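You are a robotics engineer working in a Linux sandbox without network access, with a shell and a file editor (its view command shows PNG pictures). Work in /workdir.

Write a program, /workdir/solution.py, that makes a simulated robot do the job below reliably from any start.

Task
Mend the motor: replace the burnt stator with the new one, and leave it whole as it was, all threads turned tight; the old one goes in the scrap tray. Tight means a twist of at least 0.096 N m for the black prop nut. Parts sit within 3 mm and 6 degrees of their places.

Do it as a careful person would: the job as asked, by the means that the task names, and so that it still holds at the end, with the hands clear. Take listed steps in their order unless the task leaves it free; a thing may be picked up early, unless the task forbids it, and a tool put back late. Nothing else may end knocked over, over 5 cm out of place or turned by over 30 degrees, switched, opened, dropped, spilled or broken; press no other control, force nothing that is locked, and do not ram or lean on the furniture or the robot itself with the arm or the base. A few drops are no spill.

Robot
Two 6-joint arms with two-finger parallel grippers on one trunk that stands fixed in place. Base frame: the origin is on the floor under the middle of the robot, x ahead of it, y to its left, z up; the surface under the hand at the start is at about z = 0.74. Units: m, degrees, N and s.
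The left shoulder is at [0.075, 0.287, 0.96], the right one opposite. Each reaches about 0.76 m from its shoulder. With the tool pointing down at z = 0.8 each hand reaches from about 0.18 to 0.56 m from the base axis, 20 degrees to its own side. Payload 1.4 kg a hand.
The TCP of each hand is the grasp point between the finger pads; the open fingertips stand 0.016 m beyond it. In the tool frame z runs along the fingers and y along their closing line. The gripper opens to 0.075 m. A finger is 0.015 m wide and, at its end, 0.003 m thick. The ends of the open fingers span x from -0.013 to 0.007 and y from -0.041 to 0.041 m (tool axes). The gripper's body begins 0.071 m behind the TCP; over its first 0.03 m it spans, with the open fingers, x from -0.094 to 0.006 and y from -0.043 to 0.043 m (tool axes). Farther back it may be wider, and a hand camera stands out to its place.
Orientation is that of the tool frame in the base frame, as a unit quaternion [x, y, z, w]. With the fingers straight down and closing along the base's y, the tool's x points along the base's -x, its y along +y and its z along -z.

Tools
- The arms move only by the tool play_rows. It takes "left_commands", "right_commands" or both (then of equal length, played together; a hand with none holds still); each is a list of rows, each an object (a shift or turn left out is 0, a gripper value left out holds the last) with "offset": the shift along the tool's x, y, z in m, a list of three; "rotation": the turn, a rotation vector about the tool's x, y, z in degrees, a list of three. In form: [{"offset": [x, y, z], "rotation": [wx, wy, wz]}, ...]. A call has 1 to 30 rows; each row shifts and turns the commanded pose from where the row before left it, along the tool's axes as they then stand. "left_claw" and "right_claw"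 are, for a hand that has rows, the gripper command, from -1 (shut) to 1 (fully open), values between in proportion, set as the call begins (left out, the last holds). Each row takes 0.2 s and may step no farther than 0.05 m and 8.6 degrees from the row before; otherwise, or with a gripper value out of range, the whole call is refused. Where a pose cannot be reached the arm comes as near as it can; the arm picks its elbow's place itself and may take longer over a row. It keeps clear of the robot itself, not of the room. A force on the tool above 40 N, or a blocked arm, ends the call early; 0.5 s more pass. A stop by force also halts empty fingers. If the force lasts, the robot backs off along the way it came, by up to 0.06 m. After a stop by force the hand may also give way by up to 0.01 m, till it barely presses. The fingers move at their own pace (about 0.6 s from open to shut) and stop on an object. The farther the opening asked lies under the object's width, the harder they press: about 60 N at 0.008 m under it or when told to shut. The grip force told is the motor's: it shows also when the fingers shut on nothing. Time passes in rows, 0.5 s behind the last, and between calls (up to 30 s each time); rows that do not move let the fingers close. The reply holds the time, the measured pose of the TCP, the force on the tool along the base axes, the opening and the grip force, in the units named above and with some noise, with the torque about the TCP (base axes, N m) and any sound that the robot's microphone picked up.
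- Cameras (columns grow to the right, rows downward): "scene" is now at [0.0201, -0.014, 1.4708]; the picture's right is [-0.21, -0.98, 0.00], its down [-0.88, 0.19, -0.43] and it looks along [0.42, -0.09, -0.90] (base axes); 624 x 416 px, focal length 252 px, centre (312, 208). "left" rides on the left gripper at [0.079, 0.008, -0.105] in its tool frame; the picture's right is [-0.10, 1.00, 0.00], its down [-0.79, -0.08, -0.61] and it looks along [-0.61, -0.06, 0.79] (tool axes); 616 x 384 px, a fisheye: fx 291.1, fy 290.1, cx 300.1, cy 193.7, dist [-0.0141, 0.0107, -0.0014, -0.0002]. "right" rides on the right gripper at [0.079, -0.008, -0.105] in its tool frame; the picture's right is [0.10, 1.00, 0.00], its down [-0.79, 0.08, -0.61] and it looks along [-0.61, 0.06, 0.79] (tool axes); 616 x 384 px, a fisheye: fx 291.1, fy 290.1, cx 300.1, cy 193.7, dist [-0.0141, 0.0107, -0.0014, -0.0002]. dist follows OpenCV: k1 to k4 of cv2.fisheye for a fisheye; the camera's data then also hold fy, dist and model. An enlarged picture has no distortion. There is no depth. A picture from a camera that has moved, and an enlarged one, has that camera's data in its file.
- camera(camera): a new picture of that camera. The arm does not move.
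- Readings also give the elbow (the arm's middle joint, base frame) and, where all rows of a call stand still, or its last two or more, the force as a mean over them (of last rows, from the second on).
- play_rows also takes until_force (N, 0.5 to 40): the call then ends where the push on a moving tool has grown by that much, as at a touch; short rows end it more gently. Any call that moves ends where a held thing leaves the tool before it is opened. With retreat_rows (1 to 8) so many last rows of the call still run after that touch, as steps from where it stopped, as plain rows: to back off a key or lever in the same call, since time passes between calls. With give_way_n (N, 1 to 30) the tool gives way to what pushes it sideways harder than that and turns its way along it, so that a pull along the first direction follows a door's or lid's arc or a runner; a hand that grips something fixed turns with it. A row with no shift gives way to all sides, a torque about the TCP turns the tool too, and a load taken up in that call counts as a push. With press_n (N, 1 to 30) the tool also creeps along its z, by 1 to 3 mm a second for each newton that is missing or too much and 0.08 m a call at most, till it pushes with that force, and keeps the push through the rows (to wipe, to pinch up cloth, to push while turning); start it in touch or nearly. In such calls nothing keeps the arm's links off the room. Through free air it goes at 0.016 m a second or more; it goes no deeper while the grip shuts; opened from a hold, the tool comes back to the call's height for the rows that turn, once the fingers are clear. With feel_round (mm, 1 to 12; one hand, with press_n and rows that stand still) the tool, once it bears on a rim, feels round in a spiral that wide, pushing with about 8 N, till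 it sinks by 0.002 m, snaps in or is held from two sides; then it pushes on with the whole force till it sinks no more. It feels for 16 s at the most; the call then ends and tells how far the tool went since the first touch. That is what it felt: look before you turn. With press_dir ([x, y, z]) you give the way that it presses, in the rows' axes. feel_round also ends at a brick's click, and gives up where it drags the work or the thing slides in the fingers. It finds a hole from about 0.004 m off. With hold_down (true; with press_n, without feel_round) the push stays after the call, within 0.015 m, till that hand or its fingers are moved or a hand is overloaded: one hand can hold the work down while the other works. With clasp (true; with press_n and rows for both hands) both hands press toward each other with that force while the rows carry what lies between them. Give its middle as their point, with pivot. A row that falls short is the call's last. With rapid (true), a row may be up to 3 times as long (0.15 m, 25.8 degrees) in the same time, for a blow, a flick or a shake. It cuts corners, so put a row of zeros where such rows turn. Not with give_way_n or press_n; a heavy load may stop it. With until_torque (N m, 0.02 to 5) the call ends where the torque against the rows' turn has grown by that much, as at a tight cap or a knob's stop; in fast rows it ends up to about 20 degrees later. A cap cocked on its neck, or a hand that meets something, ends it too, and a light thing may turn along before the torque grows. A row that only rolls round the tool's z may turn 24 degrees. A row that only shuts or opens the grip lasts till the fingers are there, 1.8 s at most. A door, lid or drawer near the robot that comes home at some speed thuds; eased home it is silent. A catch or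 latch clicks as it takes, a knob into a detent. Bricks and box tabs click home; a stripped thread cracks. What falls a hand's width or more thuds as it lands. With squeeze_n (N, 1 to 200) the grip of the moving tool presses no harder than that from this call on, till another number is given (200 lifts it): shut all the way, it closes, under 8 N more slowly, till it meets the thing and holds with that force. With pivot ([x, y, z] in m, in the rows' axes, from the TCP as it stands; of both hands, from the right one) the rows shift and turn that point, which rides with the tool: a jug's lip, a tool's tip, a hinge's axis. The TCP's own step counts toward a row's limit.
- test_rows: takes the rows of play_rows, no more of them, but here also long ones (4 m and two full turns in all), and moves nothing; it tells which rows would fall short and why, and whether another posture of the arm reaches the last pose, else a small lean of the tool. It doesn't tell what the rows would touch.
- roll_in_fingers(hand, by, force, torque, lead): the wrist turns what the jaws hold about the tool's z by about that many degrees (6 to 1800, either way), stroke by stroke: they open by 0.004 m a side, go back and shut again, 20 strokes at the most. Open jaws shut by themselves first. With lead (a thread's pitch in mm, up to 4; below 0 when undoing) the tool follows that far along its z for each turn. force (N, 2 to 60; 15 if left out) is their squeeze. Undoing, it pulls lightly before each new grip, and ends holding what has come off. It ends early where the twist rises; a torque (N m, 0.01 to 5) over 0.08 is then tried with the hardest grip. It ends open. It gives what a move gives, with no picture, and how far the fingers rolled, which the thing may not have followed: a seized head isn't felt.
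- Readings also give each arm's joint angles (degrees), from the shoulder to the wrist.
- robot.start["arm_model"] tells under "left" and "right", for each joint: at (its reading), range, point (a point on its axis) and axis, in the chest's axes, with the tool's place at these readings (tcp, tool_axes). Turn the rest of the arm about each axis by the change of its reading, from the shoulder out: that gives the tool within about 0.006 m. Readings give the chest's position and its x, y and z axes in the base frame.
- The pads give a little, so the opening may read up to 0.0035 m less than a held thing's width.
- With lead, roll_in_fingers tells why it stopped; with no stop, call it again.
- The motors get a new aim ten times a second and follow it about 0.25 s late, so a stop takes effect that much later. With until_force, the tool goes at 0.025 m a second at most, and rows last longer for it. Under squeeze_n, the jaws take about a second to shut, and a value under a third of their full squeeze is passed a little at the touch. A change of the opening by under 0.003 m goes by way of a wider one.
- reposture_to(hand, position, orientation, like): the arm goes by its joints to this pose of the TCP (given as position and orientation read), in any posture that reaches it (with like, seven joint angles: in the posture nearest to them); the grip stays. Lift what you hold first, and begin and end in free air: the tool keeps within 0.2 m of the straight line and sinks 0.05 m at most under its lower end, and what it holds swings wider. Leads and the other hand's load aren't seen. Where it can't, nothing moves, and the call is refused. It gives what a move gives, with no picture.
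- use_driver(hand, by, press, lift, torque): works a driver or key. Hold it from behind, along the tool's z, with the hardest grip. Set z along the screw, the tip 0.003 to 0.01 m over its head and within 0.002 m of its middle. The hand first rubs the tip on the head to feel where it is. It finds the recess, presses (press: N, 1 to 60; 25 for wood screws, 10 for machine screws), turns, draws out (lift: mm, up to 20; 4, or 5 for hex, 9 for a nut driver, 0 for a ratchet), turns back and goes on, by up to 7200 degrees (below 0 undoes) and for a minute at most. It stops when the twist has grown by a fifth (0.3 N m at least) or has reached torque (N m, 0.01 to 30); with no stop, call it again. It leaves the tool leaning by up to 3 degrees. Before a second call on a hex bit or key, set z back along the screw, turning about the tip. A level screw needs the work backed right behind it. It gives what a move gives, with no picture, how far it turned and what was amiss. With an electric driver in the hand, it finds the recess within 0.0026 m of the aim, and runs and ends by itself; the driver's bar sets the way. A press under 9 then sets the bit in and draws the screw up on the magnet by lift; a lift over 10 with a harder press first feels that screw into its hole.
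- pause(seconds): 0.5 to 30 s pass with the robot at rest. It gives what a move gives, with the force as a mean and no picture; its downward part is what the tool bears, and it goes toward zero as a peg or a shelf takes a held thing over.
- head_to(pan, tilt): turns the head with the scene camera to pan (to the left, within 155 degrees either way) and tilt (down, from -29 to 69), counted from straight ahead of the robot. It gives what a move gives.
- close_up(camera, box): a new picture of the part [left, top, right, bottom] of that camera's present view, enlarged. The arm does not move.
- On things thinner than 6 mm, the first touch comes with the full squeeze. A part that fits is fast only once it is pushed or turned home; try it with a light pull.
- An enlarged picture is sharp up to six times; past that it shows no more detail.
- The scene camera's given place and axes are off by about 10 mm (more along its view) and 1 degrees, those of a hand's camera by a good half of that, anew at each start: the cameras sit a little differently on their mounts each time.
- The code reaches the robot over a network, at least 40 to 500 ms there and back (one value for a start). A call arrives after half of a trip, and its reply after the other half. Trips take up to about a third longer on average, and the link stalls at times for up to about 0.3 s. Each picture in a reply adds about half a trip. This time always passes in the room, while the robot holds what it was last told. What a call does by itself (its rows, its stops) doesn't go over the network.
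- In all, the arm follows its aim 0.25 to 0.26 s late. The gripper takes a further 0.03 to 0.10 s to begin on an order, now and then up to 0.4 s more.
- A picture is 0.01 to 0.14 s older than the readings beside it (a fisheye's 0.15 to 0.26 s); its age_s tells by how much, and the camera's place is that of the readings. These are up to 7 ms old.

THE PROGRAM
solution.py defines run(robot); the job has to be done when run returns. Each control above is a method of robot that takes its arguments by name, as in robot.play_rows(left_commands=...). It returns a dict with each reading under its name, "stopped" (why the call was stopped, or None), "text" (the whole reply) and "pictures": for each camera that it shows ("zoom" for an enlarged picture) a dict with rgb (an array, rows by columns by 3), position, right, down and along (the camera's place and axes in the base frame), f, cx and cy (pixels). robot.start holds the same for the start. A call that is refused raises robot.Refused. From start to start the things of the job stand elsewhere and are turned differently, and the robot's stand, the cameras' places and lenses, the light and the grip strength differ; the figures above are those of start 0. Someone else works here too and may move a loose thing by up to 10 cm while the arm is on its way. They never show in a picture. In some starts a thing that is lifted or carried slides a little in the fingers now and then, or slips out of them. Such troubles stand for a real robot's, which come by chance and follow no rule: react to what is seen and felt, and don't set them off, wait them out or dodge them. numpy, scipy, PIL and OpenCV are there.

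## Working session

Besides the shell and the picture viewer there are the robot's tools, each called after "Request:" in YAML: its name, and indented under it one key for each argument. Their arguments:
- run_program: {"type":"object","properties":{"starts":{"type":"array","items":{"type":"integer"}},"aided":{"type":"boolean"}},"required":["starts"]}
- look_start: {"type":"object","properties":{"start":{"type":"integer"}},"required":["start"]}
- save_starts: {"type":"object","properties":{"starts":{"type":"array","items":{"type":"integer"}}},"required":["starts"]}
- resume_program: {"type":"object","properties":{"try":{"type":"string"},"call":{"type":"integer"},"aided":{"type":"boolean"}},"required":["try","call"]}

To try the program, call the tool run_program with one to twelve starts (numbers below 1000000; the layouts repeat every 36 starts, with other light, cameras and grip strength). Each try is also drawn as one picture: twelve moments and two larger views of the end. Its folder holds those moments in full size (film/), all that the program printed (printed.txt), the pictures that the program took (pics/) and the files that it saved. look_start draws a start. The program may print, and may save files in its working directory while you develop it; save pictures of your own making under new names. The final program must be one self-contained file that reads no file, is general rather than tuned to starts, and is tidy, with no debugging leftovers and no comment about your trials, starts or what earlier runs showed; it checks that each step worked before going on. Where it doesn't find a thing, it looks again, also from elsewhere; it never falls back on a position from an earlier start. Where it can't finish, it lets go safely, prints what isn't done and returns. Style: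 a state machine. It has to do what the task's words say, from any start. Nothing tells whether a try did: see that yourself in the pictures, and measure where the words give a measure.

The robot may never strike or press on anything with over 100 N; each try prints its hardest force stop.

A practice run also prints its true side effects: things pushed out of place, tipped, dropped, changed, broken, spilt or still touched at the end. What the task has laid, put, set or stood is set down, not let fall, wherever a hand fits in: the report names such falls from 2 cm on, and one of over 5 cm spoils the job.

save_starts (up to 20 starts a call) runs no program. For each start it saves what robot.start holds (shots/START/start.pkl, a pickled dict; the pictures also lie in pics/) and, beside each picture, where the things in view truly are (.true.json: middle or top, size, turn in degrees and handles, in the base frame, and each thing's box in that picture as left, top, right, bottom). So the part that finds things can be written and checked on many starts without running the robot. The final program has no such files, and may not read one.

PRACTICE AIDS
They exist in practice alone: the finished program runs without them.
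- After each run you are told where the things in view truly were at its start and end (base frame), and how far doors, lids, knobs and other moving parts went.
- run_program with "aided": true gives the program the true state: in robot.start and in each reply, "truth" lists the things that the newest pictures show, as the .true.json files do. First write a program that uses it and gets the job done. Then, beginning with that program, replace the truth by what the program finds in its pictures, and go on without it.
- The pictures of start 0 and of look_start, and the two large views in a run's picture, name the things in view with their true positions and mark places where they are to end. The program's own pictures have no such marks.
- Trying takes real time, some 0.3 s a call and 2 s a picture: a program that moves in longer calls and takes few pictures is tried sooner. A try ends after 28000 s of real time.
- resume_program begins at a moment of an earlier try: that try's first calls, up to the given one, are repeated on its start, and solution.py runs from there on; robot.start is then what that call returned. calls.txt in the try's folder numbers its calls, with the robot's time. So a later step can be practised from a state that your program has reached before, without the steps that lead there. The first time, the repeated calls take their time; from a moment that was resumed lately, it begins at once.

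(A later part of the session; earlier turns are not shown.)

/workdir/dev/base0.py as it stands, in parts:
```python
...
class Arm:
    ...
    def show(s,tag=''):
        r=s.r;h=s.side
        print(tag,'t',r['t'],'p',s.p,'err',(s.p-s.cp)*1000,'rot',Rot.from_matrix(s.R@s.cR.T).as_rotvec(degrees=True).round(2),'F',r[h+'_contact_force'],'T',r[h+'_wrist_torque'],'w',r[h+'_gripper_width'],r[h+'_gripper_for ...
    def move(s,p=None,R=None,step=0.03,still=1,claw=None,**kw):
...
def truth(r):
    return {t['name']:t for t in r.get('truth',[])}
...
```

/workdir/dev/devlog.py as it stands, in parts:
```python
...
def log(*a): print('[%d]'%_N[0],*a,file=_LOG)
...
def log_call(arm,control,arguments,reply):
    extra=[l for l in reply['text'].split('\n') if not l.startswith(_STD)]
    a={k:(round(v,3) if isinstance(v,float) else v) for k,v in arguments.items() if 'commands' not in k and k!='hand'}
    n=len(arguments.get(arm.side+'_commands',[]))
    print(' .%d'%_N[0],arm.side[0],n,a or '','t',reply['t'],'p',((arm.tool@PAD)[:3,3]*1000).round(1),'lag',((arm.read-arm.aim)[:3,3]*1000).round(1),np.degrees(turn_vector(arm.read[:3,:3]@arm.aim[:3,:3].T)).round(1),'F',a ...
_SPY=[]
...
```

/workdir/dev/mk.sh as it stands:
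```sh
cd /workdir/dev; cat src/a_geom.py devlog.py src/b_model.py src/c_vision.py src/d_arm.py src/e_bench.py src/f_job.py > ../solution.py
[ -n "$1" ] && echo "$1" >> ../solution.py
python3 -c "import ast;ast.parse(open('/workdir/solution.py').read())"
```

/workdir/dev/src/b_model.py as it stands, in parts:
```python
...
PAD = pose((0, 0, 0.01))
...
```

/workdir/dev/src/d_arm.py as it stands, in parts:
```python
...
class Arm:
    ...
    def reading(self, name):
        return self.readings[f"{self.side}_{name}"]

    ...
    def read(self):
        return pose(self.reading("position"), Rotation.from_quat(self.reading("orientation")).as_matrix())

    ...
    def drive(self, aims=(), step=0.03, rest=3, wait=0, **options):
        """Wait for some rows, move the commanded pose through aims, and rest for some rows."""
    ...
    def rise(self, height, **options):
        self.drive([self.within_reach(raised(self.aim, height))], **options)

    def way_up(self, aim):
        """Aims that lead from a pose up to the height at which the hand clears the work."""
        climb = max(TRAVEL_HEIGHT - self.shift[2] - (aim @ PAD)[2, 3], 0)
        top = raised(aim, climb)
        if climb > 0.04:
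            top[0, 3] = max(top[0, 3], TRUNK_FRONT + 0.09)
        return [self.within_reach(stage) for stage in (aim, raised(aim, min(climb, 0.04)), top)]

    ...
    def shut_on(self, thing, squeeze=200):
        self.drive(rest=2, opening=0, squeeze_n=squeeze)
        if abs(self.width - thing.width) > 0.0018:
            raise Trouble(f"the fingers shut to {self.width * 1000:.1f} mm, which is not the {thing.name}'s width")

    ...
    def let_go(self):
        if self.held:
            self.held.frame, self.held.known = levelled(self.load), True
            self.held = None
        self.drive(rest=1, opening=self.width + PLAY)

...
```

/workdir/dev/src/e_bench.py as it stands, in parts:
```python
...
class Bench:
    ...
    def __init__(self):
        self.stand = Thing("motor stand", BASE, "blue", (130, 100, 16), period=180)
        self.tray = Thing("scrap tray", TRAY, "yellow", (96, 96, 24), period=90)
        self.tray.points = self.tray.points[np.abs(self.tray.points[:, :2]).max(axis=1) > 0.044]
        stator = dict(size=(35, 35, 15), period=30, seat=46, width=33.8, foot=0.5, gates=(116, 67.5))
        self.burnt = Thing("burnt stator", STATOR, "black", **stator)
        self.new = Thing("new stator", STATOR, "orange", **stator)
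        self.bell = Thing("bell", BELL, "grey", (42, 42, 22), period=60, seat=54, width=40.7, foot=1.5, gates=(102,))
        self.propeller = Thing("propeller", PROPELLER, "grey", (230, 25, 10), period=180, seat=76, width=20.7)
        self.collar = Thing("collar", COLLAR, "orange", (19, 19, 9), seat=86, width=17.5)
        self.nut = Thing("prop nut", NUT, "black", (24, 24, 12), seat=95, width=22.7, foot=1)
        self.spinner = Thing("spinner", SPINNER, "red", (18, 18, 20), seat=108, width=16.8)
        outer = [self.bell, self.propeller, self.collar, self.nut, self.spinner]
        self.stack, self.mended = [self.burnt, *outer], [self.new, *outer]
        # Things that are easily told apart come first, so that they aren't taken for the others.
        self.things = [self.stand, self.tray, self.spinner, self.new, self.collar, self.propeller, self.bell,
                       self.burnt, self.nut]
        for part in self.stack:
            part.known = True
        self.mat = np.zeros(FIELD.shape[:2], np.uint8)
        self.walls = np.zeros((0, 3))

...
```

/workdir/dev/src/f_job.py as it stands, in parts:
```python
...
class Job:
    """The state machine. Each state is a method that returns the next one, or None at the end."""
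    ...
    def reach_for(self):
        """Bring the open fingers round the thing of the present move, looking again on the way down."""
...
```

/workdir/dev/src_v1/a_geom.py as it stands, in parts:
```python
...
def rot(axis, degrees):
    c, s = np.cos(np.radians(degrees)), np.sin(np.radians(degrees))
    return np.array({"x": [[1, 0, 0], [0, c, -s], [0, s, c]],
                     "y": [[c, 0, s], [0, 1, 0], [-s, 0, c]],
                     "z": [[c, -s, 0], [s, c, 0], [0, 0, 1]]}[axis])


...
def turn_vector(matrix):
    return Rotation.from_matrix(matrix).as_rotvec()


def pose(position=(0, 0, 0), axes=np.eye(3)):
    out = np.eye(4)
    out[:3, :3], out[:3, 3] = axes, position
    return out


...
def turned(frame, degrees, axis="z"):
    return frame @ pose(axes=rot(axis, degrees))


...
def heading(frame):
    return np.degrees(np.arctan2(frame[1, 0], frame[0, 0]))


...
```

```bash
cd /workdir/dev; cat src/f_job.py; cat x1.py; cat ed.py; cat h.py; cat s1.py
```

```text
# ---------------------------------------------------------------- the job

# The nut counts as tight from 0.096 N m; it is turned to well over that, as the readings are rough.
NUT_TORQUE = 0.22
NUT_SQUEEZE = 40
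MOST_STROKES = round(1.6 * THREAD_LENGTH / THREAD_PITCH * 360 / STROKE)
FEELING_STEPS = 0.0014 * np.array([(0, 0), (0, 0), (1, 0), (-1, 0), (0, 1), (0, -1)])
MOST_TROUBLES = 20


class Job:
    """The state machine. Each state is a method that returns the next one, or None at the end."""

    def __init__(self, robot):
        self.robot, self.bench = robot, Bench()
        readings = dict(robot.start)
        self.arms = [Arm(robot, readings, side) for side in ("right", "left")]
        self.head = View(robot.start["pictures"]["scene"])
        self.move, self.troubles = NO_MOVE, 0
        self.tight = False

    def run(self):
        state = self.survey
        state = getattr(self, getattr(self, "dev_state", "survey"))  #DEV
        while state:
            log("STATE", state.__name__, self.move.thing and self.move.thing.name, "cpu %.0f" % time.process_time())  #DEV
            dev_keep(self, state)  #DEV
            try:
                state = state()
            except (Trouble, self.robot.Refused) as trouble:
                print(f"{state.__name__}: {trouble}")
                log("TROUBLE", trouble)  #DEV
                self.troubles += 1
                if self.troubles >= DEV_TROUBLES: return  #DEV
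                state = self.recover if self.troubles < MOST_TROUBLES else self.give_up

    @property
    def main(self):
        """The arm that works on the motor."""
        return min(self.arms, key=lambda arm: distance(arm.shoulder, self.bench.stand.frame))

    @property
    def carrier(self):
        return next((arm for arm in self.arms if arm.held), None)

    @property
    def missing(self):
        held = [arm.held for arm in self.arms]
        return [thing for thing in self.bench.things if not thing.known and thing not in held]

    # ---- looking

    def head_view(self):
        """An enlarged view of the table from the head, with the arms out of the way."""
        for arm in self.arms:
            arm.withdraw()
        corners = self.head.pixels(carried(inverse(self.head.camera), box((180, 800), (-400, 350), (1000 * TABLE,))))
        part = np.clip([corners.min(axis=0), corners.max(axis=0)], 0, self.head.size).astype(int).ravel().tolist()
        view = View(self.robot.close_up(camera="scene", box=part)["pictures"]["zoom"])
        for arm in self.arms:
            view.hide(arm.read, [np.vstack([PALM, *both_fingers(FINGER, OPENING)]), WRIST, *BODY_ROOM], 20)
        return view

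    def search(self, view, things):
        """Look in a view for things whose place isn't known."""
        bench = self.bench
        for thing in things:
            if thing is not bench.stand:
                for other in bench.known:
                    view.hide(other.frame, other.bodies)
            frame = find(view, thing, 0.4 if thing is bench.stand else 0.78)
            if frame is not None:
                bench.found(thing, frame)

    def lookout(self, arm, swing=0, lean=None):
        """A tool pose high over the table from which the hand's camera faces the stand, or turns from it."""
        way = (self.bench.stand.frame - arm.shoulder)[:2, 3]
        short = max(np.linalg.norm(way) - 0.34, 0.11)
        lean = np.degrees(np.arctan2(short + 0.08, 0.27)) - 37 if lean is None else lean
        return pose((*(self.bench.stand.frame[:2, 3] - short * unit(way)), TABLE + 0.2),
                    tool_axes(np.degrees(np.arctan2(way[1], way[0])) + swing, lean))

    def bring_out(self, arm):
        """Make room for an arm, and at its first use learn where its fingers truly are."""
        for other in self.arms:
            if other is not arm:
                other.withdraw()
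        if arm.calibrated:
            return
        for swing in (0, 30, -30):
            arm.travel(self.lookout(arm, swing), opening=OPENING)
            arm.green = arm.look(self.bench.stand.frame[:3, 3], 0.2).green
            if arm.find_fingers():
                self.sight(arm, 0.07)
                arm.calibrated = True
                return
        raise Trouble(f"the {arm.side} fingers don't show clearly in their camera")

    def sight(self, arm, reach=0.02):
        """Learn where the tool truly is from how the stand shows in its camera."""
        stand = self.bench.stand
        view = arm.look(carried(stand.frame, 0.05 * UP), 0.085)
        above = self.bench.pieces_above(stand)
        frame, share = locate(view, unmarked(above) + stand.pieces, [stand.frame], reach, FREE)
        first = share  #DEV
        frame, share = locate(view, above + stand.pieces, [frame], 0.001, FREE)
        log("sight q%.2f %.2f" % (first, share), "moved", ((stand.frame @ inverse(frame) @ arm.tool - arm.tool)[:3, 3] * 1000).round(1), "turn %.1f" % angle(frame, stand.frame), "twist %.1f" % angle(pose(axes=arm.twist), np.eye(4))); show(view, "sight"); dev_case(view, "sight", [stand.frame], reach, [(t.name, t.frame) for t in self.bench.stack], frame)  #DEV
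        if share < 0.65 or angle(frame, stand.frame) > (7 if arm.calibrated else 15):
            stand.known = False
            raise Trouble("the motor stand doesn't show where it was")
        arm.learn(stand.frame @ inverse(frame) @ arm.tool)
        view.camera = arm.camera
        return view

    def see(self, arm, thing, slack=FREE):
        """Bring a thing's frame up to date with the hand's camera."""
        bench = self.bench
        if thing in bench.stack:
            view = self.sight(arm)
            view.hide(thing.frame, [piece.body for piece in bench.pieces_above(thing)], 2)
            frame, _ = recognise(view, thing, thing.turns(thing.frame), 0.003, ON_SHAFT)
        else:
            view = arm.look(thing.middle(thing.frame), min(thing.size[0] * 0.7, 0.06) + 0.022)
            guesses = thing.turns(thing.frame) if thing.is_round else [thing.frame]
            frame, _ = recognise(view, thing, guesses, 1.5 * slack[0], slack)
            thing.known = frame is not None
        if frame is None:
            thing.doubts += 1
            raise Trouble(f"the {thing.name} doesn't show where it was")
        thing.frame, thing.doubts = levelled(frame), 0
        if thing in bench.stack:
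            thing.frame[:2, 3] = bench.stand.frame[:2, 3]

    def check_grip(self, arm, just_taken=False):
        """Learn how the held thing sits in the fingers, where it may have slid; True if it shows there."""
        thing = arm.held
        view = arm.look(thing.middle(arm.load), 0.04, with_load=True)
        frame, share = recognise(view, thing, [arm.load], 0.005, STANDING)
        if share < 0.72 or not just_taken and distance(frame, arm.load) > 0.0006:
            log("SLID")  #DEV
            guesses = [turned(arm.tool @ PAD, tip, "y") @ inverse(arm.hold @ PAD) for tip in (0, 12, -12, 24, -24)]
            slid, slid_share = recognise(view, thing, guesses, 0.008, SLID)
            frame = slid if slid_share >= share else frame
        if frame is not None:
            arm.hold = inverse(frame) @ arm.tool
        log("hold", ((arm.hold @ PAD)[:3, 3] * 1000).round(1), Rotation.from_matrix(arm.hold[:3, :3] @ DOWN).as_euler("ZYX", True).round(1))  #DEV
        return frame is not None

    def check_bare(self, arm, goal):
        """Make sure that nothing lies where the held thing is to go."""
        view = arm.look(goal[:3, 3], arm.held.size[0] / 2 + 0.02)
        pixels = view.pixels(carried(inverse(view.camera) @ goal, arm.held.points * (1, 1, 0)))
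        pixels = pixels[view.shows(pixels) & (sample(view.hidden, pixels) == 0)]
        log("bare", len(pixels), (sample(view.map("mat"), pixels) < 0.5).sum())  #DEV
        if (sample(view.map("mat"), pixels) < 0.5).sum() > 0.15 * len(pixels):
            self.bench.mat[np.linalg.norm((FIELD - goal[:3, 3])[..., :2], axis=2) < 0.03] = 0
            raise Trouble(f"the place meant for the {arm.held.name} isn't bare")

    # ---- steps that several states share

    def begin(self, move, thing):
        if move.cost == np.inf:
            raise Trouble(f"no way was found to move the {thing.name}")
        self.move = move
        log("MOVE", thing.name, move.arm.side, "cost %.2f" % move.cost, "lean %.0f" % -Rotation.from_matrix(move.hold[:3, :3] @ DOWN).as_euler("ZYX", True)[1], "yaws", [round(heading(turned(f @ move.hold, 180))) for f in (thing.frame, move.goal) if f is not None], "goal", move.goal[:3, 3], round(heading(move.goal)))  #DEV
        self.bring_out(move.arm)

    def reach_for(self):
        """Bring the open fingers round the thing of the present move, looking again on the way down."""
        _, arm, thing, hold, _ = self.move
        arm.travel(raised(thing.frame @ hold, thing.size[2] + 0.02), opening=thing.width + PLAY)
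        self.see(arm, thing)
        arm.settle(raised(thing.frame @ hold, thing.size[2] + 0.003), 0.003, 0.004)
        if thing in self.bench.stack:
            arm.settle(raised(thing.frame @ hold, 0.001), 0.003, 0.004)
        elif arm.probe(-thing.size[2] - 0.016, 3, 0.002, arm.tips - thing.frame[2, 3] - 0.005):
            log("floor %.1f" % (1000 * (arm.tips - thing.frame[2, 3])))  #DEV
            if arm.tips > thing.frame[2, 3] + 0.007:
                raise Trouble(f"the fingers met something on their way down beside the {thing.name}")
            thing.frame = raised(thing.frame, arm.tips - thing.frame[2, 3])
            arm.rise(0.003, rest=2)
        else:
            raise Trouble(f"the table wasn't felt beside the {thing.name}")
        self.see(arm, thing, STANDING)
        arm.settle(thing.frame @ hold)

    def strokes(self, way, **options):
        """Turn the nut stroke by stroke: off the thread if way is 1, onto it if way is -1.

        After each stroke, with the fingers still shut, yields whether the twist stopped it.
        """
        _, arm, nut, hold, _ = self.move
        lead = way * THREAD_PITCH * STROKE / 360
        press = 0.001 * min(way, 0)

        def end(side):
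            return turned(nut.frame, side * way * STROKE / 2) @ hold

        def swing_to(aim):
            arm.drive([aim], rest=2, wait=2 * arm.shut, opening=nut.width + PLAY, rapid=True)

        self.reach_for()
        swing_to(arm.as_read(end(1)))
        for count in range(MOST_STROKES):
            if count % 6 == 0:
                if arm.shut:
                    arm.let_go()
                self.see(arm, nut)
                finish = arm.as_read(end(1))
                swing_to(arm.as_read(end(-1)))
                self.sight(arm)
                finish = raised(finish, -arm.as_read(end(-1))[2, 3])
            else:
                swing_to(start)
            arm.settle(end(-1), 0.0015, 0.002)
            start = raised(arm.aim, lead)
            arm.shut_on(nut, NUT_SQUEEZE)
            resisted = arm.drive([raised(arm.aim, press), raised(finish, arm.read[2, 3] + lead + press)], rest=2, **options)
            nut.frame = raised(nut.frame, 0 if resisted else lead)
            yield resisted

    def lift_off(self, arm, thing, pull, free):
        """Pull lightly at the gripped top part of the motor, and lift it off if it comes; True if it did."""
        hold = inverse(thing.frame) @ arm.tool
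        if arm.probe(0.003, pull, 0.0012, 0.002, free=free):
            return False
        self.bench.unstack()
        thing.frame = arm.tool @ inverse(hold)
        arm.take(thing)
        self.leave_shaft(arm)
        self.check_grip(arm, just_taken=True)
        return True

    def leave_shaft(self, arm):
        arm.rise(max(TABLE + SHAFT_TOP + 0.012 - arm.load[2, 3], 0), step=0.006, opening=0, squeeze_n=200)

    # ---- states

    def survey(self):
        """Look from the head whether the things are still in their places, and find those that aren't."""
        bench = self.bench
        view = self.head_view()
        for thing in bench.known:
            limit = 0.12 if thing in (bench.stand, bench.tray) else 0.7
            borne = thing in bench.stack or thing is bench.burnt and bench.scrapped
            thing.known = borne or coloured(view, thing, thing.frame, "mat", 0.5) < limit
        log("mat shares", {t.name[:5]: round(float(coloured(view, t, t.frame, "mat", 0.5)), 2) for t in bench.things if t not in bench.stack})  #DEV
        self.search(view, [thing for thing in self.missing if thing.doubts % 3 < 2])
        if not bench.stand.known:
            self.robot.head_to(pan=(20, -35, -10)[self.troubles % 3], tilt=62)
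            self.head = View(self.robot.camera(camera="scene")["pictures"]["scene"])
            raise Trouble("the motor stand wasn't found")
        bench.chart(view)
        return self.look_around if self.missing else self.choose

    def look_around(self):
        """Look with the hands' cameras for what is still missing."""
        for arm in [self.carrier] if self.carrier else sorted(self.arms, key=lambda arm: arm is not self.main):
            self.bring_out(arm)
            for swing, lean in ((0, -15), (50, 5), (0, 15), (-50, 5)):
                arm.travel(self.lookout(arm, swing, lean), opening=0)
                self.search(arm.look(carried(arm.camera, UP), 1), self.missing)
                if not self.missing:
                    return self.set_aside if arm.held else self.choose
        if self.carrier:
            return self.set_aside
        raise Trouble(f"the {self.missing[0].name} wasn't found")

    def choose(self):
        """Plan the next move from how the things now stand."""
        bench, main = self.bench, self.main
        self.bring_out(main)
        top = bench.stack[-1] if bench.stack else None
        stripping = bench.burnt in bench.stack
        if top is bench.nut and not self.tight:
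            self.begin(bench.plan_strokes(main), top)
            return self.loosen if stripping or not bench.sits_well(top) else self.tighten
        if top not in (None, bench.burnt) and (stripping or not bench.sits_well(top)):
            thing, move = top, bench.plan_aside(main, top)
        elif not bench.scrapped:
            thing = bench.burnt
            move = bench.plan(thing, bench.tray_places(), [main] if stripping else self.arms, self.arms)
        elif bench.stack != bench.mended:
            thing = bench.mended[len(bench.stack)]
            move = bench.plan(thing, bench.seats(thing), self.arms, [main])
        else:
            return self.check
        ready = move.arm and move.arm.calibrated
        self.begin(move, thing)
        return self.pick_up if ready else self.choose

    def pick_up(self):
        """Take a thing off the shaft or off the table."""
        _, arm, thing, _, goal = self.move
        self.reach_for()
        free = arm.push
        arm.shut_on(thing)
        if thing not in self.bench.stack:
            arm.take(thing)
            arm.rise(0.025, step=0.01)
            self.check_grip(arm, just_taken=True)
        elif not self.lift_off(arm, thing, 9 if thing is self.bench.spinner else 6.5, free):
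            raise Trouble(f"the {thing.name} doesn't come off")
        return self.put_on if self.bench.on_shaft(goal) else self.lay_down

    def set_aside(self):
        """Choose a place on the mat for the held thing."""
        arm = self.carrier
        self.begin(self.bench.plan_aside(arm, arm.held), arm.held)
        return self.lay_down

    def lay_down(self):
        """Set the held thing down on the mat or in the tray."""
        _, arm, thing, _, goal = self.move
        tray = self.bench.tray
        arm.travel(raised(goal, 0.07) @ arm.hold)
        if tray.known and self.bench.in_tray(goal):
            within = inverse(tray.frame) @ goal
            self.see(arm, tray)
            goal = tray.frame @ within
        else:
            self.check_bare(arm, goal)
        sure = self.check_grip(arm)
        arm.drive([arm.as_read(raised(goal, 0.03) @ arm.hold)], step=0.015)
        if not arm.probe(-0.05, 3, 0.002, 0.023 if sure else 0):
            raise Trouble(f"nothing was felt under the {thing.name}")
        log("floor %.1f" % (1000 * (arm.load - goal)[2, 3]))  #DEV
        arm.let_go()
        arm.rise(thing.size[2] + 0.015, step=0.01)
        self.see(arm, thing)
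        return self.survey

    def put_on(self):
        """Thread the held part onto the shaft and seat it."""
        _, arm, part, _, seat = self.move
        bench = self.bench
        arm.travel(raised(seat, SHAFT_TOP + 0.014 - part.seat) @ arm.hold)
        for gate in part.gates:
            for step in FEELING_STEPS:
                entry = pose(levelled(arm.tool)[:3, :2] @ step) @ raised(seat, gate - part.seat)
                self.sight(arm)
                arm.settle(raised(entry, 0.008) @ arm.hold, 0.002, 0.003)
                if not self.check_grip(arm):
                    raise Trouble(f"the {part.name} doesn't sit in the fingers as it was taken")
                self.sight(arm)
                arm.settle(raised(entry, 0.003) @ arm.hold, 0.0006, 0.002)
                dev_truth()  #DEV
                if not arm.probe((entry - arm.load)[2, 3] - 0.0035, 3, 0.0012, over=entry @ arm.hold):
                    break
                log("MISS")  #DEV
                arm.rise(0.011, step=0.005)
            else:
                raise Trouble(f"the {part.name} doesn't go onto the shaft")
        rest = raised(seat, THREAD_LENGTH if part is bench.nut else 0)
        way = (arm.load - rest)[2, 3]
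        arm.snapped = False
        arm.probe(-way - 0.006, 12 if part is bench.spinner else 4, lead=way - 0.002)
        log("seat %.1f" % (1000 * (arm.load - rest)[2, 3]))  #DEV
        if (arm.load - rest)[2, 3] > 0.004:
            raise Trouble(f"the {part.name} stopped {(arm.load - rest)[2, 3] * 1000:.1f} mm above its seat")
        if part is bench.spinner and not arm.snapped:
            raise Trouble("the spinner wasn't heard to snap on")
        arm.let_go()
        part.frame = rest
        bench.stack.append(part)
        arm.rise(part.size[2] + 0.015, step=0.01)
        self.see(arm, part)
        log("standoff %.1f" % (1000 * bench.standoff(part)), "yaw %.1f" % heading(inverse(bench.seat(part)) @ part.frame))  #DEV
        if not bench.sits_well(part):
            raise Trouble(f"the {part.name} doesn't sit as it should")
        return self.survey

    def loosen(self):
        """Turn the nut off its thread, and keep hold of it once a light pull lifts it."""
        _, arm, nut, _, _ = self.move
        free = arm.push
        for _ in self.strokes(1):
            if self.bench.standoff(nut) > THREAD_LENGTH - 0.0001 and self.lift_off(arm, nut, 5, free):
                return self.set_aside
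        raise Trouble("the nut doesn't come off its thread")

    def tighten(self):
        """Turn the nut down till it resists with the wanted twist twice in a row, on its seat."""
        _, arm, nut, _, _ = self.move
        held_fast = 0
        for resisted in self.strokes(-1, until_torque=NUT_TORQUE):
            held_fast = held_fast + 1 if resisted else 0
            if held_fast == 2:
                arm.let_go()
                self.see(arm, nut)
                if self.bench.standoff(nut) > 0.001:
                    raise Trouble(f"the nut binds {self.bench.standoff(nut) * 1000:.1f} mm above its seat")
                self.tight = True
                return self.survey
        raise Trouble("the nut doesn't get tight")

    def check(self):
        """Look the finished work over."""
        for arm in self.arms:
            arm.withdraw()
        print("The motor is mended.")

    def recover(self):
        """After a trouble, get the hand free of the work and look again."""
        bench, arm, thing = self.bench, self.carrier, self.move.thing
        if arm:
            if bench.on_shaft(arm.load):
                self.leave_shaft(arm)
            return self.look_around if self.missing else self.set_aside
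        for arm in self.arms:
            if arm.shut:
                arm.let_go()
        if bench.stand.known and thing in self.missing and bench.on_shaft(thing.frame) and not thing.doubts:
            return self.look_at_shaft
        return self.survey

    def look_at_shaft(self):
        """See whether a part that was lost over the shaft has come to rest on it."""
        bench, (_, arm, part, _, _) = self.bench, self.move
        part.frame = raised(bench.seat(part), THREAD_LENGTH if part is bench.nut else 0)
        arm.travel(self.lookout(arm), opening=OPENING)
        bench.stack.append(part)
        try:
            self.see(arm, part)
        except Trouble:
            bench.stack.pop()
            raise
        part.known = True
        return self.survey

    def give_up(self):
        print("Not done")


def run(robot):
    robot = Spy(robot)  #DEV
    if robot.start["t"] > 0: return dev_resume(robot)  #DEV
    Job(robot).run()
DEV_TROUBLES=3
def _loosen(self):
    b=self.bench
    for k,_ in enumerate(self.strokes(1)):
        if k==1: break
    self.move.arm.let_go()
    b.stack[0]=b.new; b.new.frame,b.burnt.frame=b.burnt.frame,raised(b.tray.frame,.004)
    return self.choose
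_loosen.__name__='loosen'; Job.loosen=_loosen
def sub(f,a,b):
    f='/workdir/dev/src/'+f; s=open(f).read(); assert s.count(a)==1,(f,a,s.count(a)); open(f,'w').write(s.replace(a,b))
def between(f,a,b,new):
    f='/workdir/dev/src/'+f; s=open(f).read(); assert s.count(a)==1,(f,a,s.count(a)); i=s.index(a); j=s.index(b,i+1) if b else len(s); open(f,'w').write(s[:i]+new+s[j:])
"""offline harness: rebuild the views of a run"""
import sys,os,re,glob,json,pickle,cv2,numpy as np
os.makedirs('/tmp/w',exist_ok=True); os.chdir('/tmp/w')
sys.path.insert(0,'/workdir'); sys.path.insert(0,'/workdir/dev')
import solution as S
from solution import *
from u import tile
def pics(run):
    d='/workdir/runs/'+run
    calls=[int(l.split()[0]) for l in open(d+'/calls.txt') if 'close_up' in l]
    fs=sorted(glob.glob(d+'/pics/*_zoom.png'),key=lambda f:int(os.path.basename(f).split('_')[0]))
    assert len(fs)==len(calls),(len(fs),len(calls))
    return dict(zip(calls,fs))
def picture(f):
    p=json.load(open(f[:-4]+'.json')); p['rgb']=cv2.imread(f)[...,::-1]; return p
def job_at(run,n):
    fs=[f for f in sorted(glob.glob('/workdir/runs/%s/st/*.pkl'%run))]
    f=min(fs,key=lambda f:abs(int(f[-8:-4])-n)+(999 if f[-8:-4]=='0000' else 0))
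    return S.dev_load(f,None)
def old_view(run,n):
    L=open('/workdir/runs/%s/log.txt'%run).read().split('\n')
    last=[l for l in L if re.match(r' \.(\d+) ',l) and int(l.split()[0][1:])<n][-1]
    job=job_at(run,n); arm=job.arms[0 if last.split()[1]=='r' else 1]
    w=float(re.search(r' w ([\d.]+)',last).group(1))/1000
    p=picture(pics(run)[n]); j0=job_at(run,-999) ; j0=S.dev_load('/workdir/runs/%s/st/0000.pkl'%run,None)
    read=camera_pose(p)@j0.arms[job.arms.index(arm)].mount
    tool=pose(read[:3,3]+arm.shift,arm.twist@read[:3,:3])
    v=View(p,arm.green); v.camera=tool@inverse(arm.mount)
    halves = (np.vstack([FINGER[1:6], FINGER[5] * (1, 0, 1)]), np.vstack([FINGER[[0, 1, 5, 6]], FINGER_ROOT]))
    v.hide(tool, [PALM, *(body for half in halves for body in both_fingers(half, w))])
    v.tool=tool; v.w=w
    return v,job
def old_cases(run,name):
    out={}
    for l in open('/workdir/runs/%s/log.txt'%run):
        m=re.match(r'\[(\d+)\] recognise %s q\S+ c\S+ \[(.*?)\] d \[(.*?)\] yaw (\S+)'%name,l)
        if m and int(m.group(1))>5: out.setdefault(int(m.group(1)),pose((np.fromstring(m.group(2),sep=' '))/1000,rot('z',float(m.group(4)))))
    return out
def drawn(view,text=''):
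    im=np.ascontiguousarray((255*(view.rgb/255)**0.6).astype('u1'))
    uv,e,met=view.last[:3]
    for q,m in zip(uv,met): cv2.circle(im,tuple(np.round(np.clip(q,-999,1999)*16).astype(int)),12,(0,255,0) if m else (255,0,255),-1,cv2.LINE_AA,4)
    cv2.putText(im,text,(4,16),0,.55,(255,255,0),1); return im
def crop(im,view,frame,r,size=450):
    p=carried(inverse(view.camera),frame); c=view.pixels(p); h=r*view.f/p[2]
    M=np.array([[size/2/h,0,size/2-c[0]*size/2/h],[0,size/2/h,size/2-c[1]*size/2/h]]); return cv2.warpAffine(im,M,(size,size),flags=cv2.INTER_CUBIC)
from h import *
import time
for run,ns in (('023_start13',(8,15,22)),('023_start12',(8,10,44,51,235,313,401,422,586)),('023_start22',(8,46,48,217,287)),('023_start10',(10,77,114))):
    o=[]
    for n in ns:
        v,job=old_view(run,n); b=job.bench; stand=b.stand
        if n<9 or run.endswith('13') or (n==10 and run.endswith('10')):
            v.camera=pose((.01,-.015,.005))@v.camera
        ab=b.pieces_above(stand); t=time.time()
        f,q=locate(v,unmarked(ab)+BASE,[stand.frame],.07 if n<23 else .02,FREE); f2,q2=locate(v,ab+BASE,[f],.001,FREE)
        o.append('%d %.2f %.2f %.1fs'%(n,q,q2,time.time()-t))
    print(run,'; '.join(o))
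```

```bash
cd /workdir; ls runs | tail -12; ls runs/024_start8; grep -n "commanded pose" -B6 -A25 runs/024_start8/log.txt | cut -c1-330 | head -90
```

```text
021_start3
021_start4
022_start17
022_start6
023_start10
023_start12
023_start13
023_start22
024_start5
024_start7
024_start8
024_start9
calls.txt
cases.pkl
dbg
film
film.png
log.txt
pics
printed.txt
solution.py
st
147- .79 r 11 {'rapid': True, 'right_claw': 0.032} t 132.3 p [413.  -92.3 843.1] lag [-1.2 -2.  -2.9] [-0.6  0.3 -0.9] F [1.66, 1.48, -0.09] Tz -0.01 w 38.9 0.1 
148- .80 r 2 {'squeeze_n': 40, 'right_claw': -1.0} t 133.9 p [413.2 -92.5 842.9] lag [-1.  -2.2 -3.1] [-0.6  0.3 -0.5] F [0.75, -0.04, -0.17] Tz -0.03 w 22.8 36.2 
149-[81]       TRUTH black prop nut [0.428, -0.083] [0.835, 0.847] yaw -135.0 tilt 0
150- .81 r 19 {'until_torque': 0.22} t 139.1 p [416.2 -92.7 843.8] lag [-1.1  0.4  0.6] [0.1 0.  1.7] F [1.88, -0.35, 4.51] Tz 0.19 w 22.8 36.6 
151- .82 r 11 {'rapid': True, 'right_claw': 0.032} t 142.1 p [412.9 -92.1 843.9] lag [-1.4 -1.7 -1.8] [-0.7  0.4 -0.8] F [1.88, 1.19, -0.23] Tz 0.0 w 38.9 0.1 
152- .83 r 2 {'squeeze_n': 40, 'right_claw': -1.0} t 143.7 p [413.6 -92.  844.1] lag [-0.8 -1.7 -1.6] [-0.4  0.2 -0.6] F [2.09, 1.2, -0.02] Tz -0.02 w 22.8 36.4 
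153: .84 r 19 {'until_torque': 0.22} t 145.0 p [413.6 -91.7 843.2] lag [-3.6  1.4 -1.2] [ -3.6  -4.3 113.4] F [1.1, 2.3, 4.0] Tz -0.19 w 22.8 36.7 stopped in row 4 (right hand): the torque grew by the amount asked; the commanded pose is now the measured one
154- .85 r 5 {'rapid': True, 'right_claw': 0.032} t 146.8 p [416.9 -91.4 843.3] lag [ 2.6 -1.2 -2.1] [-0.5  0.2  2.8] F [1.97, 1.05, -0.47] Tz -0.03 w 38.9 0.1 
155- .86 r 3  t 148.0 p [413.1 -91.8 843.9] lag [ 1.5 -1.5 -2. ] [-0.6  0.4  3. ] F [2.16, 1.37, -0.28] Tz -0.04 w 38.9 0.1 
156- .87 r 2 {'squeeze_n': 40, 'right_claw': -1.0} t 149.6 p [413.  -91.8 843.9] lag [ 1.4 -1.5 -2. ] [-0.4  0.1  3. ] F [0.34, -0.4, -0.3] Tz -0.02 w 22.8 36.4 
157-[88]       TRUTH black prop nut [0.428, -0.083] [0.835, 0.847] yaw -133.0 tilt 0
158: .88 r 19 {'until_torque': 0.22} t 150.9 p [413.9 -92.3 843.5] lag [-3.2  0.9 -0.7] [ -3.4  -3.9 117.9] F [1.8, 2.0, 3.2] Tz -0.18 w 22.8 36.2 stopped in row 4 (right hand): the torque grew by the amount asked; the commanded pose is now the measured one
159-[89]       TRUTH black prop nut [0.428, -0.083] [0.835, 0.847] yaw -132.0 tilt 0
160- .89 r 1 {'right_claw': 0.035} t 151.9 p [412.5 -94.1 840.9] lag [-1.3 -1.8 -2.6] [-0.2  0.4  2.8] F [1.69, 1.72, 0.99] Tz 0.0 w 38.9 0.1 
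161-[90] sight q1.00 0.96 moved [0.6 1.9 1.2] turn 0.5 twist 3.5
162-[90] recognise prop nut q0.93 c1.00 [414.2 -91.4 835.2] d [-0.  -0.  -0.1] yaw 41.9 tilt 0.0
163-[90] STATE survey prop nut cpu 13
164- .91 r 20  t 156.9 p [ 229.5 -428.1 1008.5] lag [ 18.4 -14.1  -2.2] [-0.3  0.1  3.7] F [-0.7, -0.01, -0.25] Tz 0.01 w 38.9 0.1 
165-[92] mat shares {'motor': 0.05, 'scrap': 0.11, 'spinn': 0.57, 'burnt': 0.0}
166-[92] STATE choose prop nut cpu 13
167-[92] MOVE spinner right cost 0.00 lean -0 yaws [0, 42] goal [ 0.4143 -0.0914  0.848 ] 42
168-[92] STATE pick_up spinner cpu 13
169- .93 r 21 {'right_claw': -0.125} t 162.3 p [ 486.8 -256.9  792.4] lag [10.4  0.7  3.7] [-0.5  0.   3.4] F [-0.1, -0.08, 0.56] Tz 0.02 w 32.7 0.2 
170-[94] recognise spinner q0.99 c0.99 [ 479.  -256.   736.8] d [ 2.6  1.5 -4.3] yaw -0.4 tilt 1.3
171- .95 r 5  t 164.1 p [ 488.6 -255.1  769.8] lag [9.6 1.  2.5] [-0.5 -0.2  3.6] F [0.09, 0.11, 0.71] Tz -0.01 w 32.7 0.0 
172- .96 r 3  t 165.3 p [ 481.1 -256.2  765.1] lag [ 8.   0.4 -2.2] [-0.5  0.5  3.5] F [2.52, -0.01, -0.98] Tz 0.02 w 32.7 0.0 
173- .97 r 7  t 167.3 p [ 483.5 -256.4  753.1] lag [10.1  0.2  3. ] [-0.5 -0.2  3.4] F [-0.28, -0.08, 0.82] Tz 0.0 w 32.7 0.1 
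174- .98 r 3  t 168.5 p [ 483.2 -256.3  751.2] lag [9.8 0.3 3.1] [-0.5 -0.2  3.4] F [0.34, -0.04, 0.82] Tz 0.02 w 32.7 0.1 
175- .99 r 3  t 169.7 p [ 483.  -256.3  748.9] lag [9.6 0.3 2.8] [-0.5 -0.2  3.4] F [-0.04, -0.06, 0.83] Tz 0.01 w 32.7 0.1 
176- .100 r 3  t 170.9 p [ 483.2 -256.5  746.7] lag [9.7 0.1 2.6] [-0.4 -0.2  3.6] F [0.14, 0.17, 0.69] Tz 0.02 w 32.7 0.0 
177- .101 r 3  t 172.1 p [ 483.  -256.4  745.7] lag [9.5 0.2 3.6] [-0.4 -0.2  3.6] F [-0.26, -0.42, 3.36] Tz 0.04 w 32.7 0.4 
178- .102 r 3  t 173.3 p [ 482.9 -255.7  746.5] lag [9.4 0.9 0.8] [-0.4 -0.2  3.6] F [0.14, -0.41, 2.72] Tz 0.06 w 32.7 0.0 
179-[102] floor 3.6
180- .103 r 3  t 174.5 p [ 482.8 -255.7  747.2] lag [ 9.2  0.8 -1.5] [-0.4 -0.2  3.6] F [-0.18, -0.15, -0.25] Tz 0.0 w 32.7 0.0 
181-[104] recognise spinner q0.91 c0.98 [ 476.4 -255.   740.4] d [-2.6  1.  -0. ] yaw -0.2 tilt 0.1
182- .105 r 3  t 175.9 p [ 487.7 -254.9  749.4] lag [11.3  0.2  1.5] [-0.4 -0.7  3.2] F [-2.64, -0.61, 0.31] Tz 0.03 w 32.7 0.1 
183- .106 r 4  t 177.3 p [ 498.8 -252.   751.1] lag [11.   2.9  1.7] [-0.  -0.5  2.5] F [-2.8, -0.44, 0.33] Tz -0.05 w 32.7 0.1 
```

```bash
cd /workdir/dev; cat > x2.py <<'EOF'
DEV_TROUBLES=2
def _loosen(self):
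    _, arm, nut, hold, _ = self.move
    self.reach_for()
    def spin(d,**k):
        c=(arm.aim@PAD)[:3,3]
        arm.drive([pose(c,rot('z',d))@pose(-c)@arm.aim],rest=2,**k)
        log('SPIN aim %.1f read %.1f Tz %.2f'%(heading(turned(arm.aim,180)),heading(turned(arm.read,180)),arm.reading('wrist_torque')[2]),_SPY[0].truth['black prop nut']['yaw'],_SPY[0].truth.get('propeller',{}).get('yaw'),arm.reading('gripper_force'))
    arm.shut_on(nut,40); spin(0)
    for k in range(8): spin(1)
    for k in range(10): spin(4)
    for k in range(10): spin(-4)
    for k in range(13): spin(-1)
    arm.let_go(); spin(0); arm.shut_on(nut,40); spin(0)
    for k in range(8): spin(1)
    spin(30)
    for sq in (10,15,20):
        arm.let_go(); spin(30); arm.shut_on(nut,sq); spin(0); spin(-50); spin(-5)
        arm.let_go(); spin(0); arm.shut_on(nut,40); spin(0)
        for k in range(6): spin(1)
        spin(19)
    arm.let_go()
    arm.drive(arm.way_up(arm.aim)[1:])
    def wiggle():
        o=[]
        for s in (1,-1):
            a=arm.aim; arm.drive([turned(pose(s*np.array([.02,.02,0.0])+[0,0,.01*s])@a,8*s),a]); o.append(np.r_[(arm.read-arm.aim)[:3,3]*1000,np.degrees(turn_vector(arm.read[:3,:3]@arm.aim[:3,:3].T))])
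        log('WIGGLE',o[0].round(1),o[1].round(1),np.mean(o,0).round(1))
    arm.rise(0.03); wiggle()
    for d in (0.0,0.01):
        a=pose((d,0,0))@arm.aim
        r=self.robot.reposture_to(hand=arm.side,position=a[:3,3].tolist(),orientation=Rotation.from_matrix(a[:3,:3]).as_quat().tolist(),like=list(arm.reading('joint angles')))
        arm.readings.update(r); arm.aim=a; log_call(arm,'rep',{},r); log(r['text'])
        wiggle()
_loosen.__name__='loosen'; Job.loosen=_loosen
EOF
sh mk.sh "$(cat x2.py)"
```

```text
(no output)
```

Request:
run_program:
  starts: [5,8]
  aided: true

```text
start 5: the program ran to its end; ended at 245 s after 159 calls; force stops 0; side effects: none; picture: runs/025_start5/film.png
truly, at the start (base frame, m): motor test stand middle [0.342, -0.168, 0.798], turned -132.0 degrees; stator middle [0.401, -0.006, 0.748], turned 19.0 degrees; motor bell middle [0.342, -0.168, 0.805], turned -132.0 degrees; long propeller middle [0.342, -0.168, 0.821], turned -42.0 degrees; orange collar middle [0.342, -0.168, 0.83], turned -132.0 degrees; black prop nut middle [0.342, -0.168, 0.841], turned -132.0 degrees; red spinner middle [0.342, -0.168, 0.858], turned -132.0 degrees; burnt stator middle [0.342, -0.168, 0.794], turned -132.0 degrees; scrap top [0.47, -0.09, 0.744], turned -145.0 degrees; motor leaflet middle [0.58, -0.313, 0.873], turned -139.0 degrees; scrap tray middle [0.47, -0.09, 0.752], turned -145.0 degrees; red motor arm middle [0.304, -0.505, 0.76], turned -45.0 degrees; silver motor arm middle [0.261, -0.549, 0.76], turned -45.0 degrees; silver motor arm middle [0.217, -0.593, 0.76], turned -45.0 degrees
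truly, at the end (base frame, m): motor test stand middle [0.342, -0.168, 0.798], turned -132.0 degrees; stator middle [0.401, -0.006, 0.748], turned 19.0 degrees; motor bell middle [0.342, -0.168, 0.805], turned -132.0 degrees; long propeller middle [0.342, -0.168, 0.821], turned -42.0 degrees; orange collar middle [0.342, -0.168, 0.83], turned -132.0 degrees; black prop nut middle [0.342, -0.168, 0.841], turned -100.0 degrees; red spinner middle [0.355, -0.055, 0.75], turned -15.0 degrees; burnt stator middle [0.342, -0.168, 0.794], turned -132.0 degrees; scrap top [0.47, -0.09, 0.744], turned -145.0 degrees; scrap tray middle [0.47, -0.09, 0.752], turned -145.0 degrees; motor leaflet middle [0.58, -0.313, 0.873], turned -139.0 degrees; red motor arm middle [0.304, -0.505, 0.76], turned -45.0 degrees

start 8: the program ran to its end; ended at 227 s after 160 calls; force stops 0; side effects: none; picture: runs/025_start8/film.png
truly, at the start (base frame, m): motor test stand middle [0.428, -0.083, 0.798], turned -136.0 degrees; stator middle [0.51, 0.033, 0.748], turned 61.0 degrees; motor bell middle [0.428, -0.083, 0.805], turned -136.0 degrees; long propeller middle [0.428, -0.083, 0.821], turned -46.0 degrees; orange collar middle [0.428, -0.083, 0.83], turned -136.0 degrees; black prop nut middle [0.428, -0.083, 0.841], turned -136.0 degrees; red spinner middle [0.428, -0.083, 0.858], turned -136.0 degrees; burnt stator middle [0.428, -0.083, 0.794], turned -136.0 degrees; scrap top [0.624, 0.09, 0.744], turned -135.0 degrees; red motor arm middle [0.41, -0.47, 0.76], turned -45.0 degrees; scrap tray middle [0.624, 0.09, 0.752], turned -135.0 degrees
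truly, at the end (base frame, m): motor test stand middle [0.428, -0.083, 0.798], turned -136.0 degrees; stator middle [0.51, 0.033, 0.748], turned 61.0 degrees; motor bell middle [0.428, -0.083, 0.805], turned -136.0 degrees; long propeller middle [0.428, -0.083, 0.821], turned -46.0 degrees; orange collar middle [0.428, -0.083, 0.83], turned -136.0 degrees; black prop nut middle [0.428, -0.083, 0.841], turned -102.0 degrees; red spinner middle [0.485, -0.243, 0.75], turned -178.0 degrees; burnt stator middle [0.428, -0.083, 0.794], turned -136.0 degrees; scrap top [0.624, 0.09, 0.744], turned -135.0 degrees; red motor arm middle [0.41, -0.47, 0.76], turned -45.0 degrees; silver motor arm middle [0.367, -0.514, 0.76], turned -45.0 degrees; silver motor arm middle [0.323, -0.557, 0.76], turned -45.0 degrees; red motor arm middle [0.279, -0.601, 0.76], turned -45.0 degrees
loosen: the right arm stopped: the pose is out of reach
survey: the right arm stopped: the pose is out of reach
```

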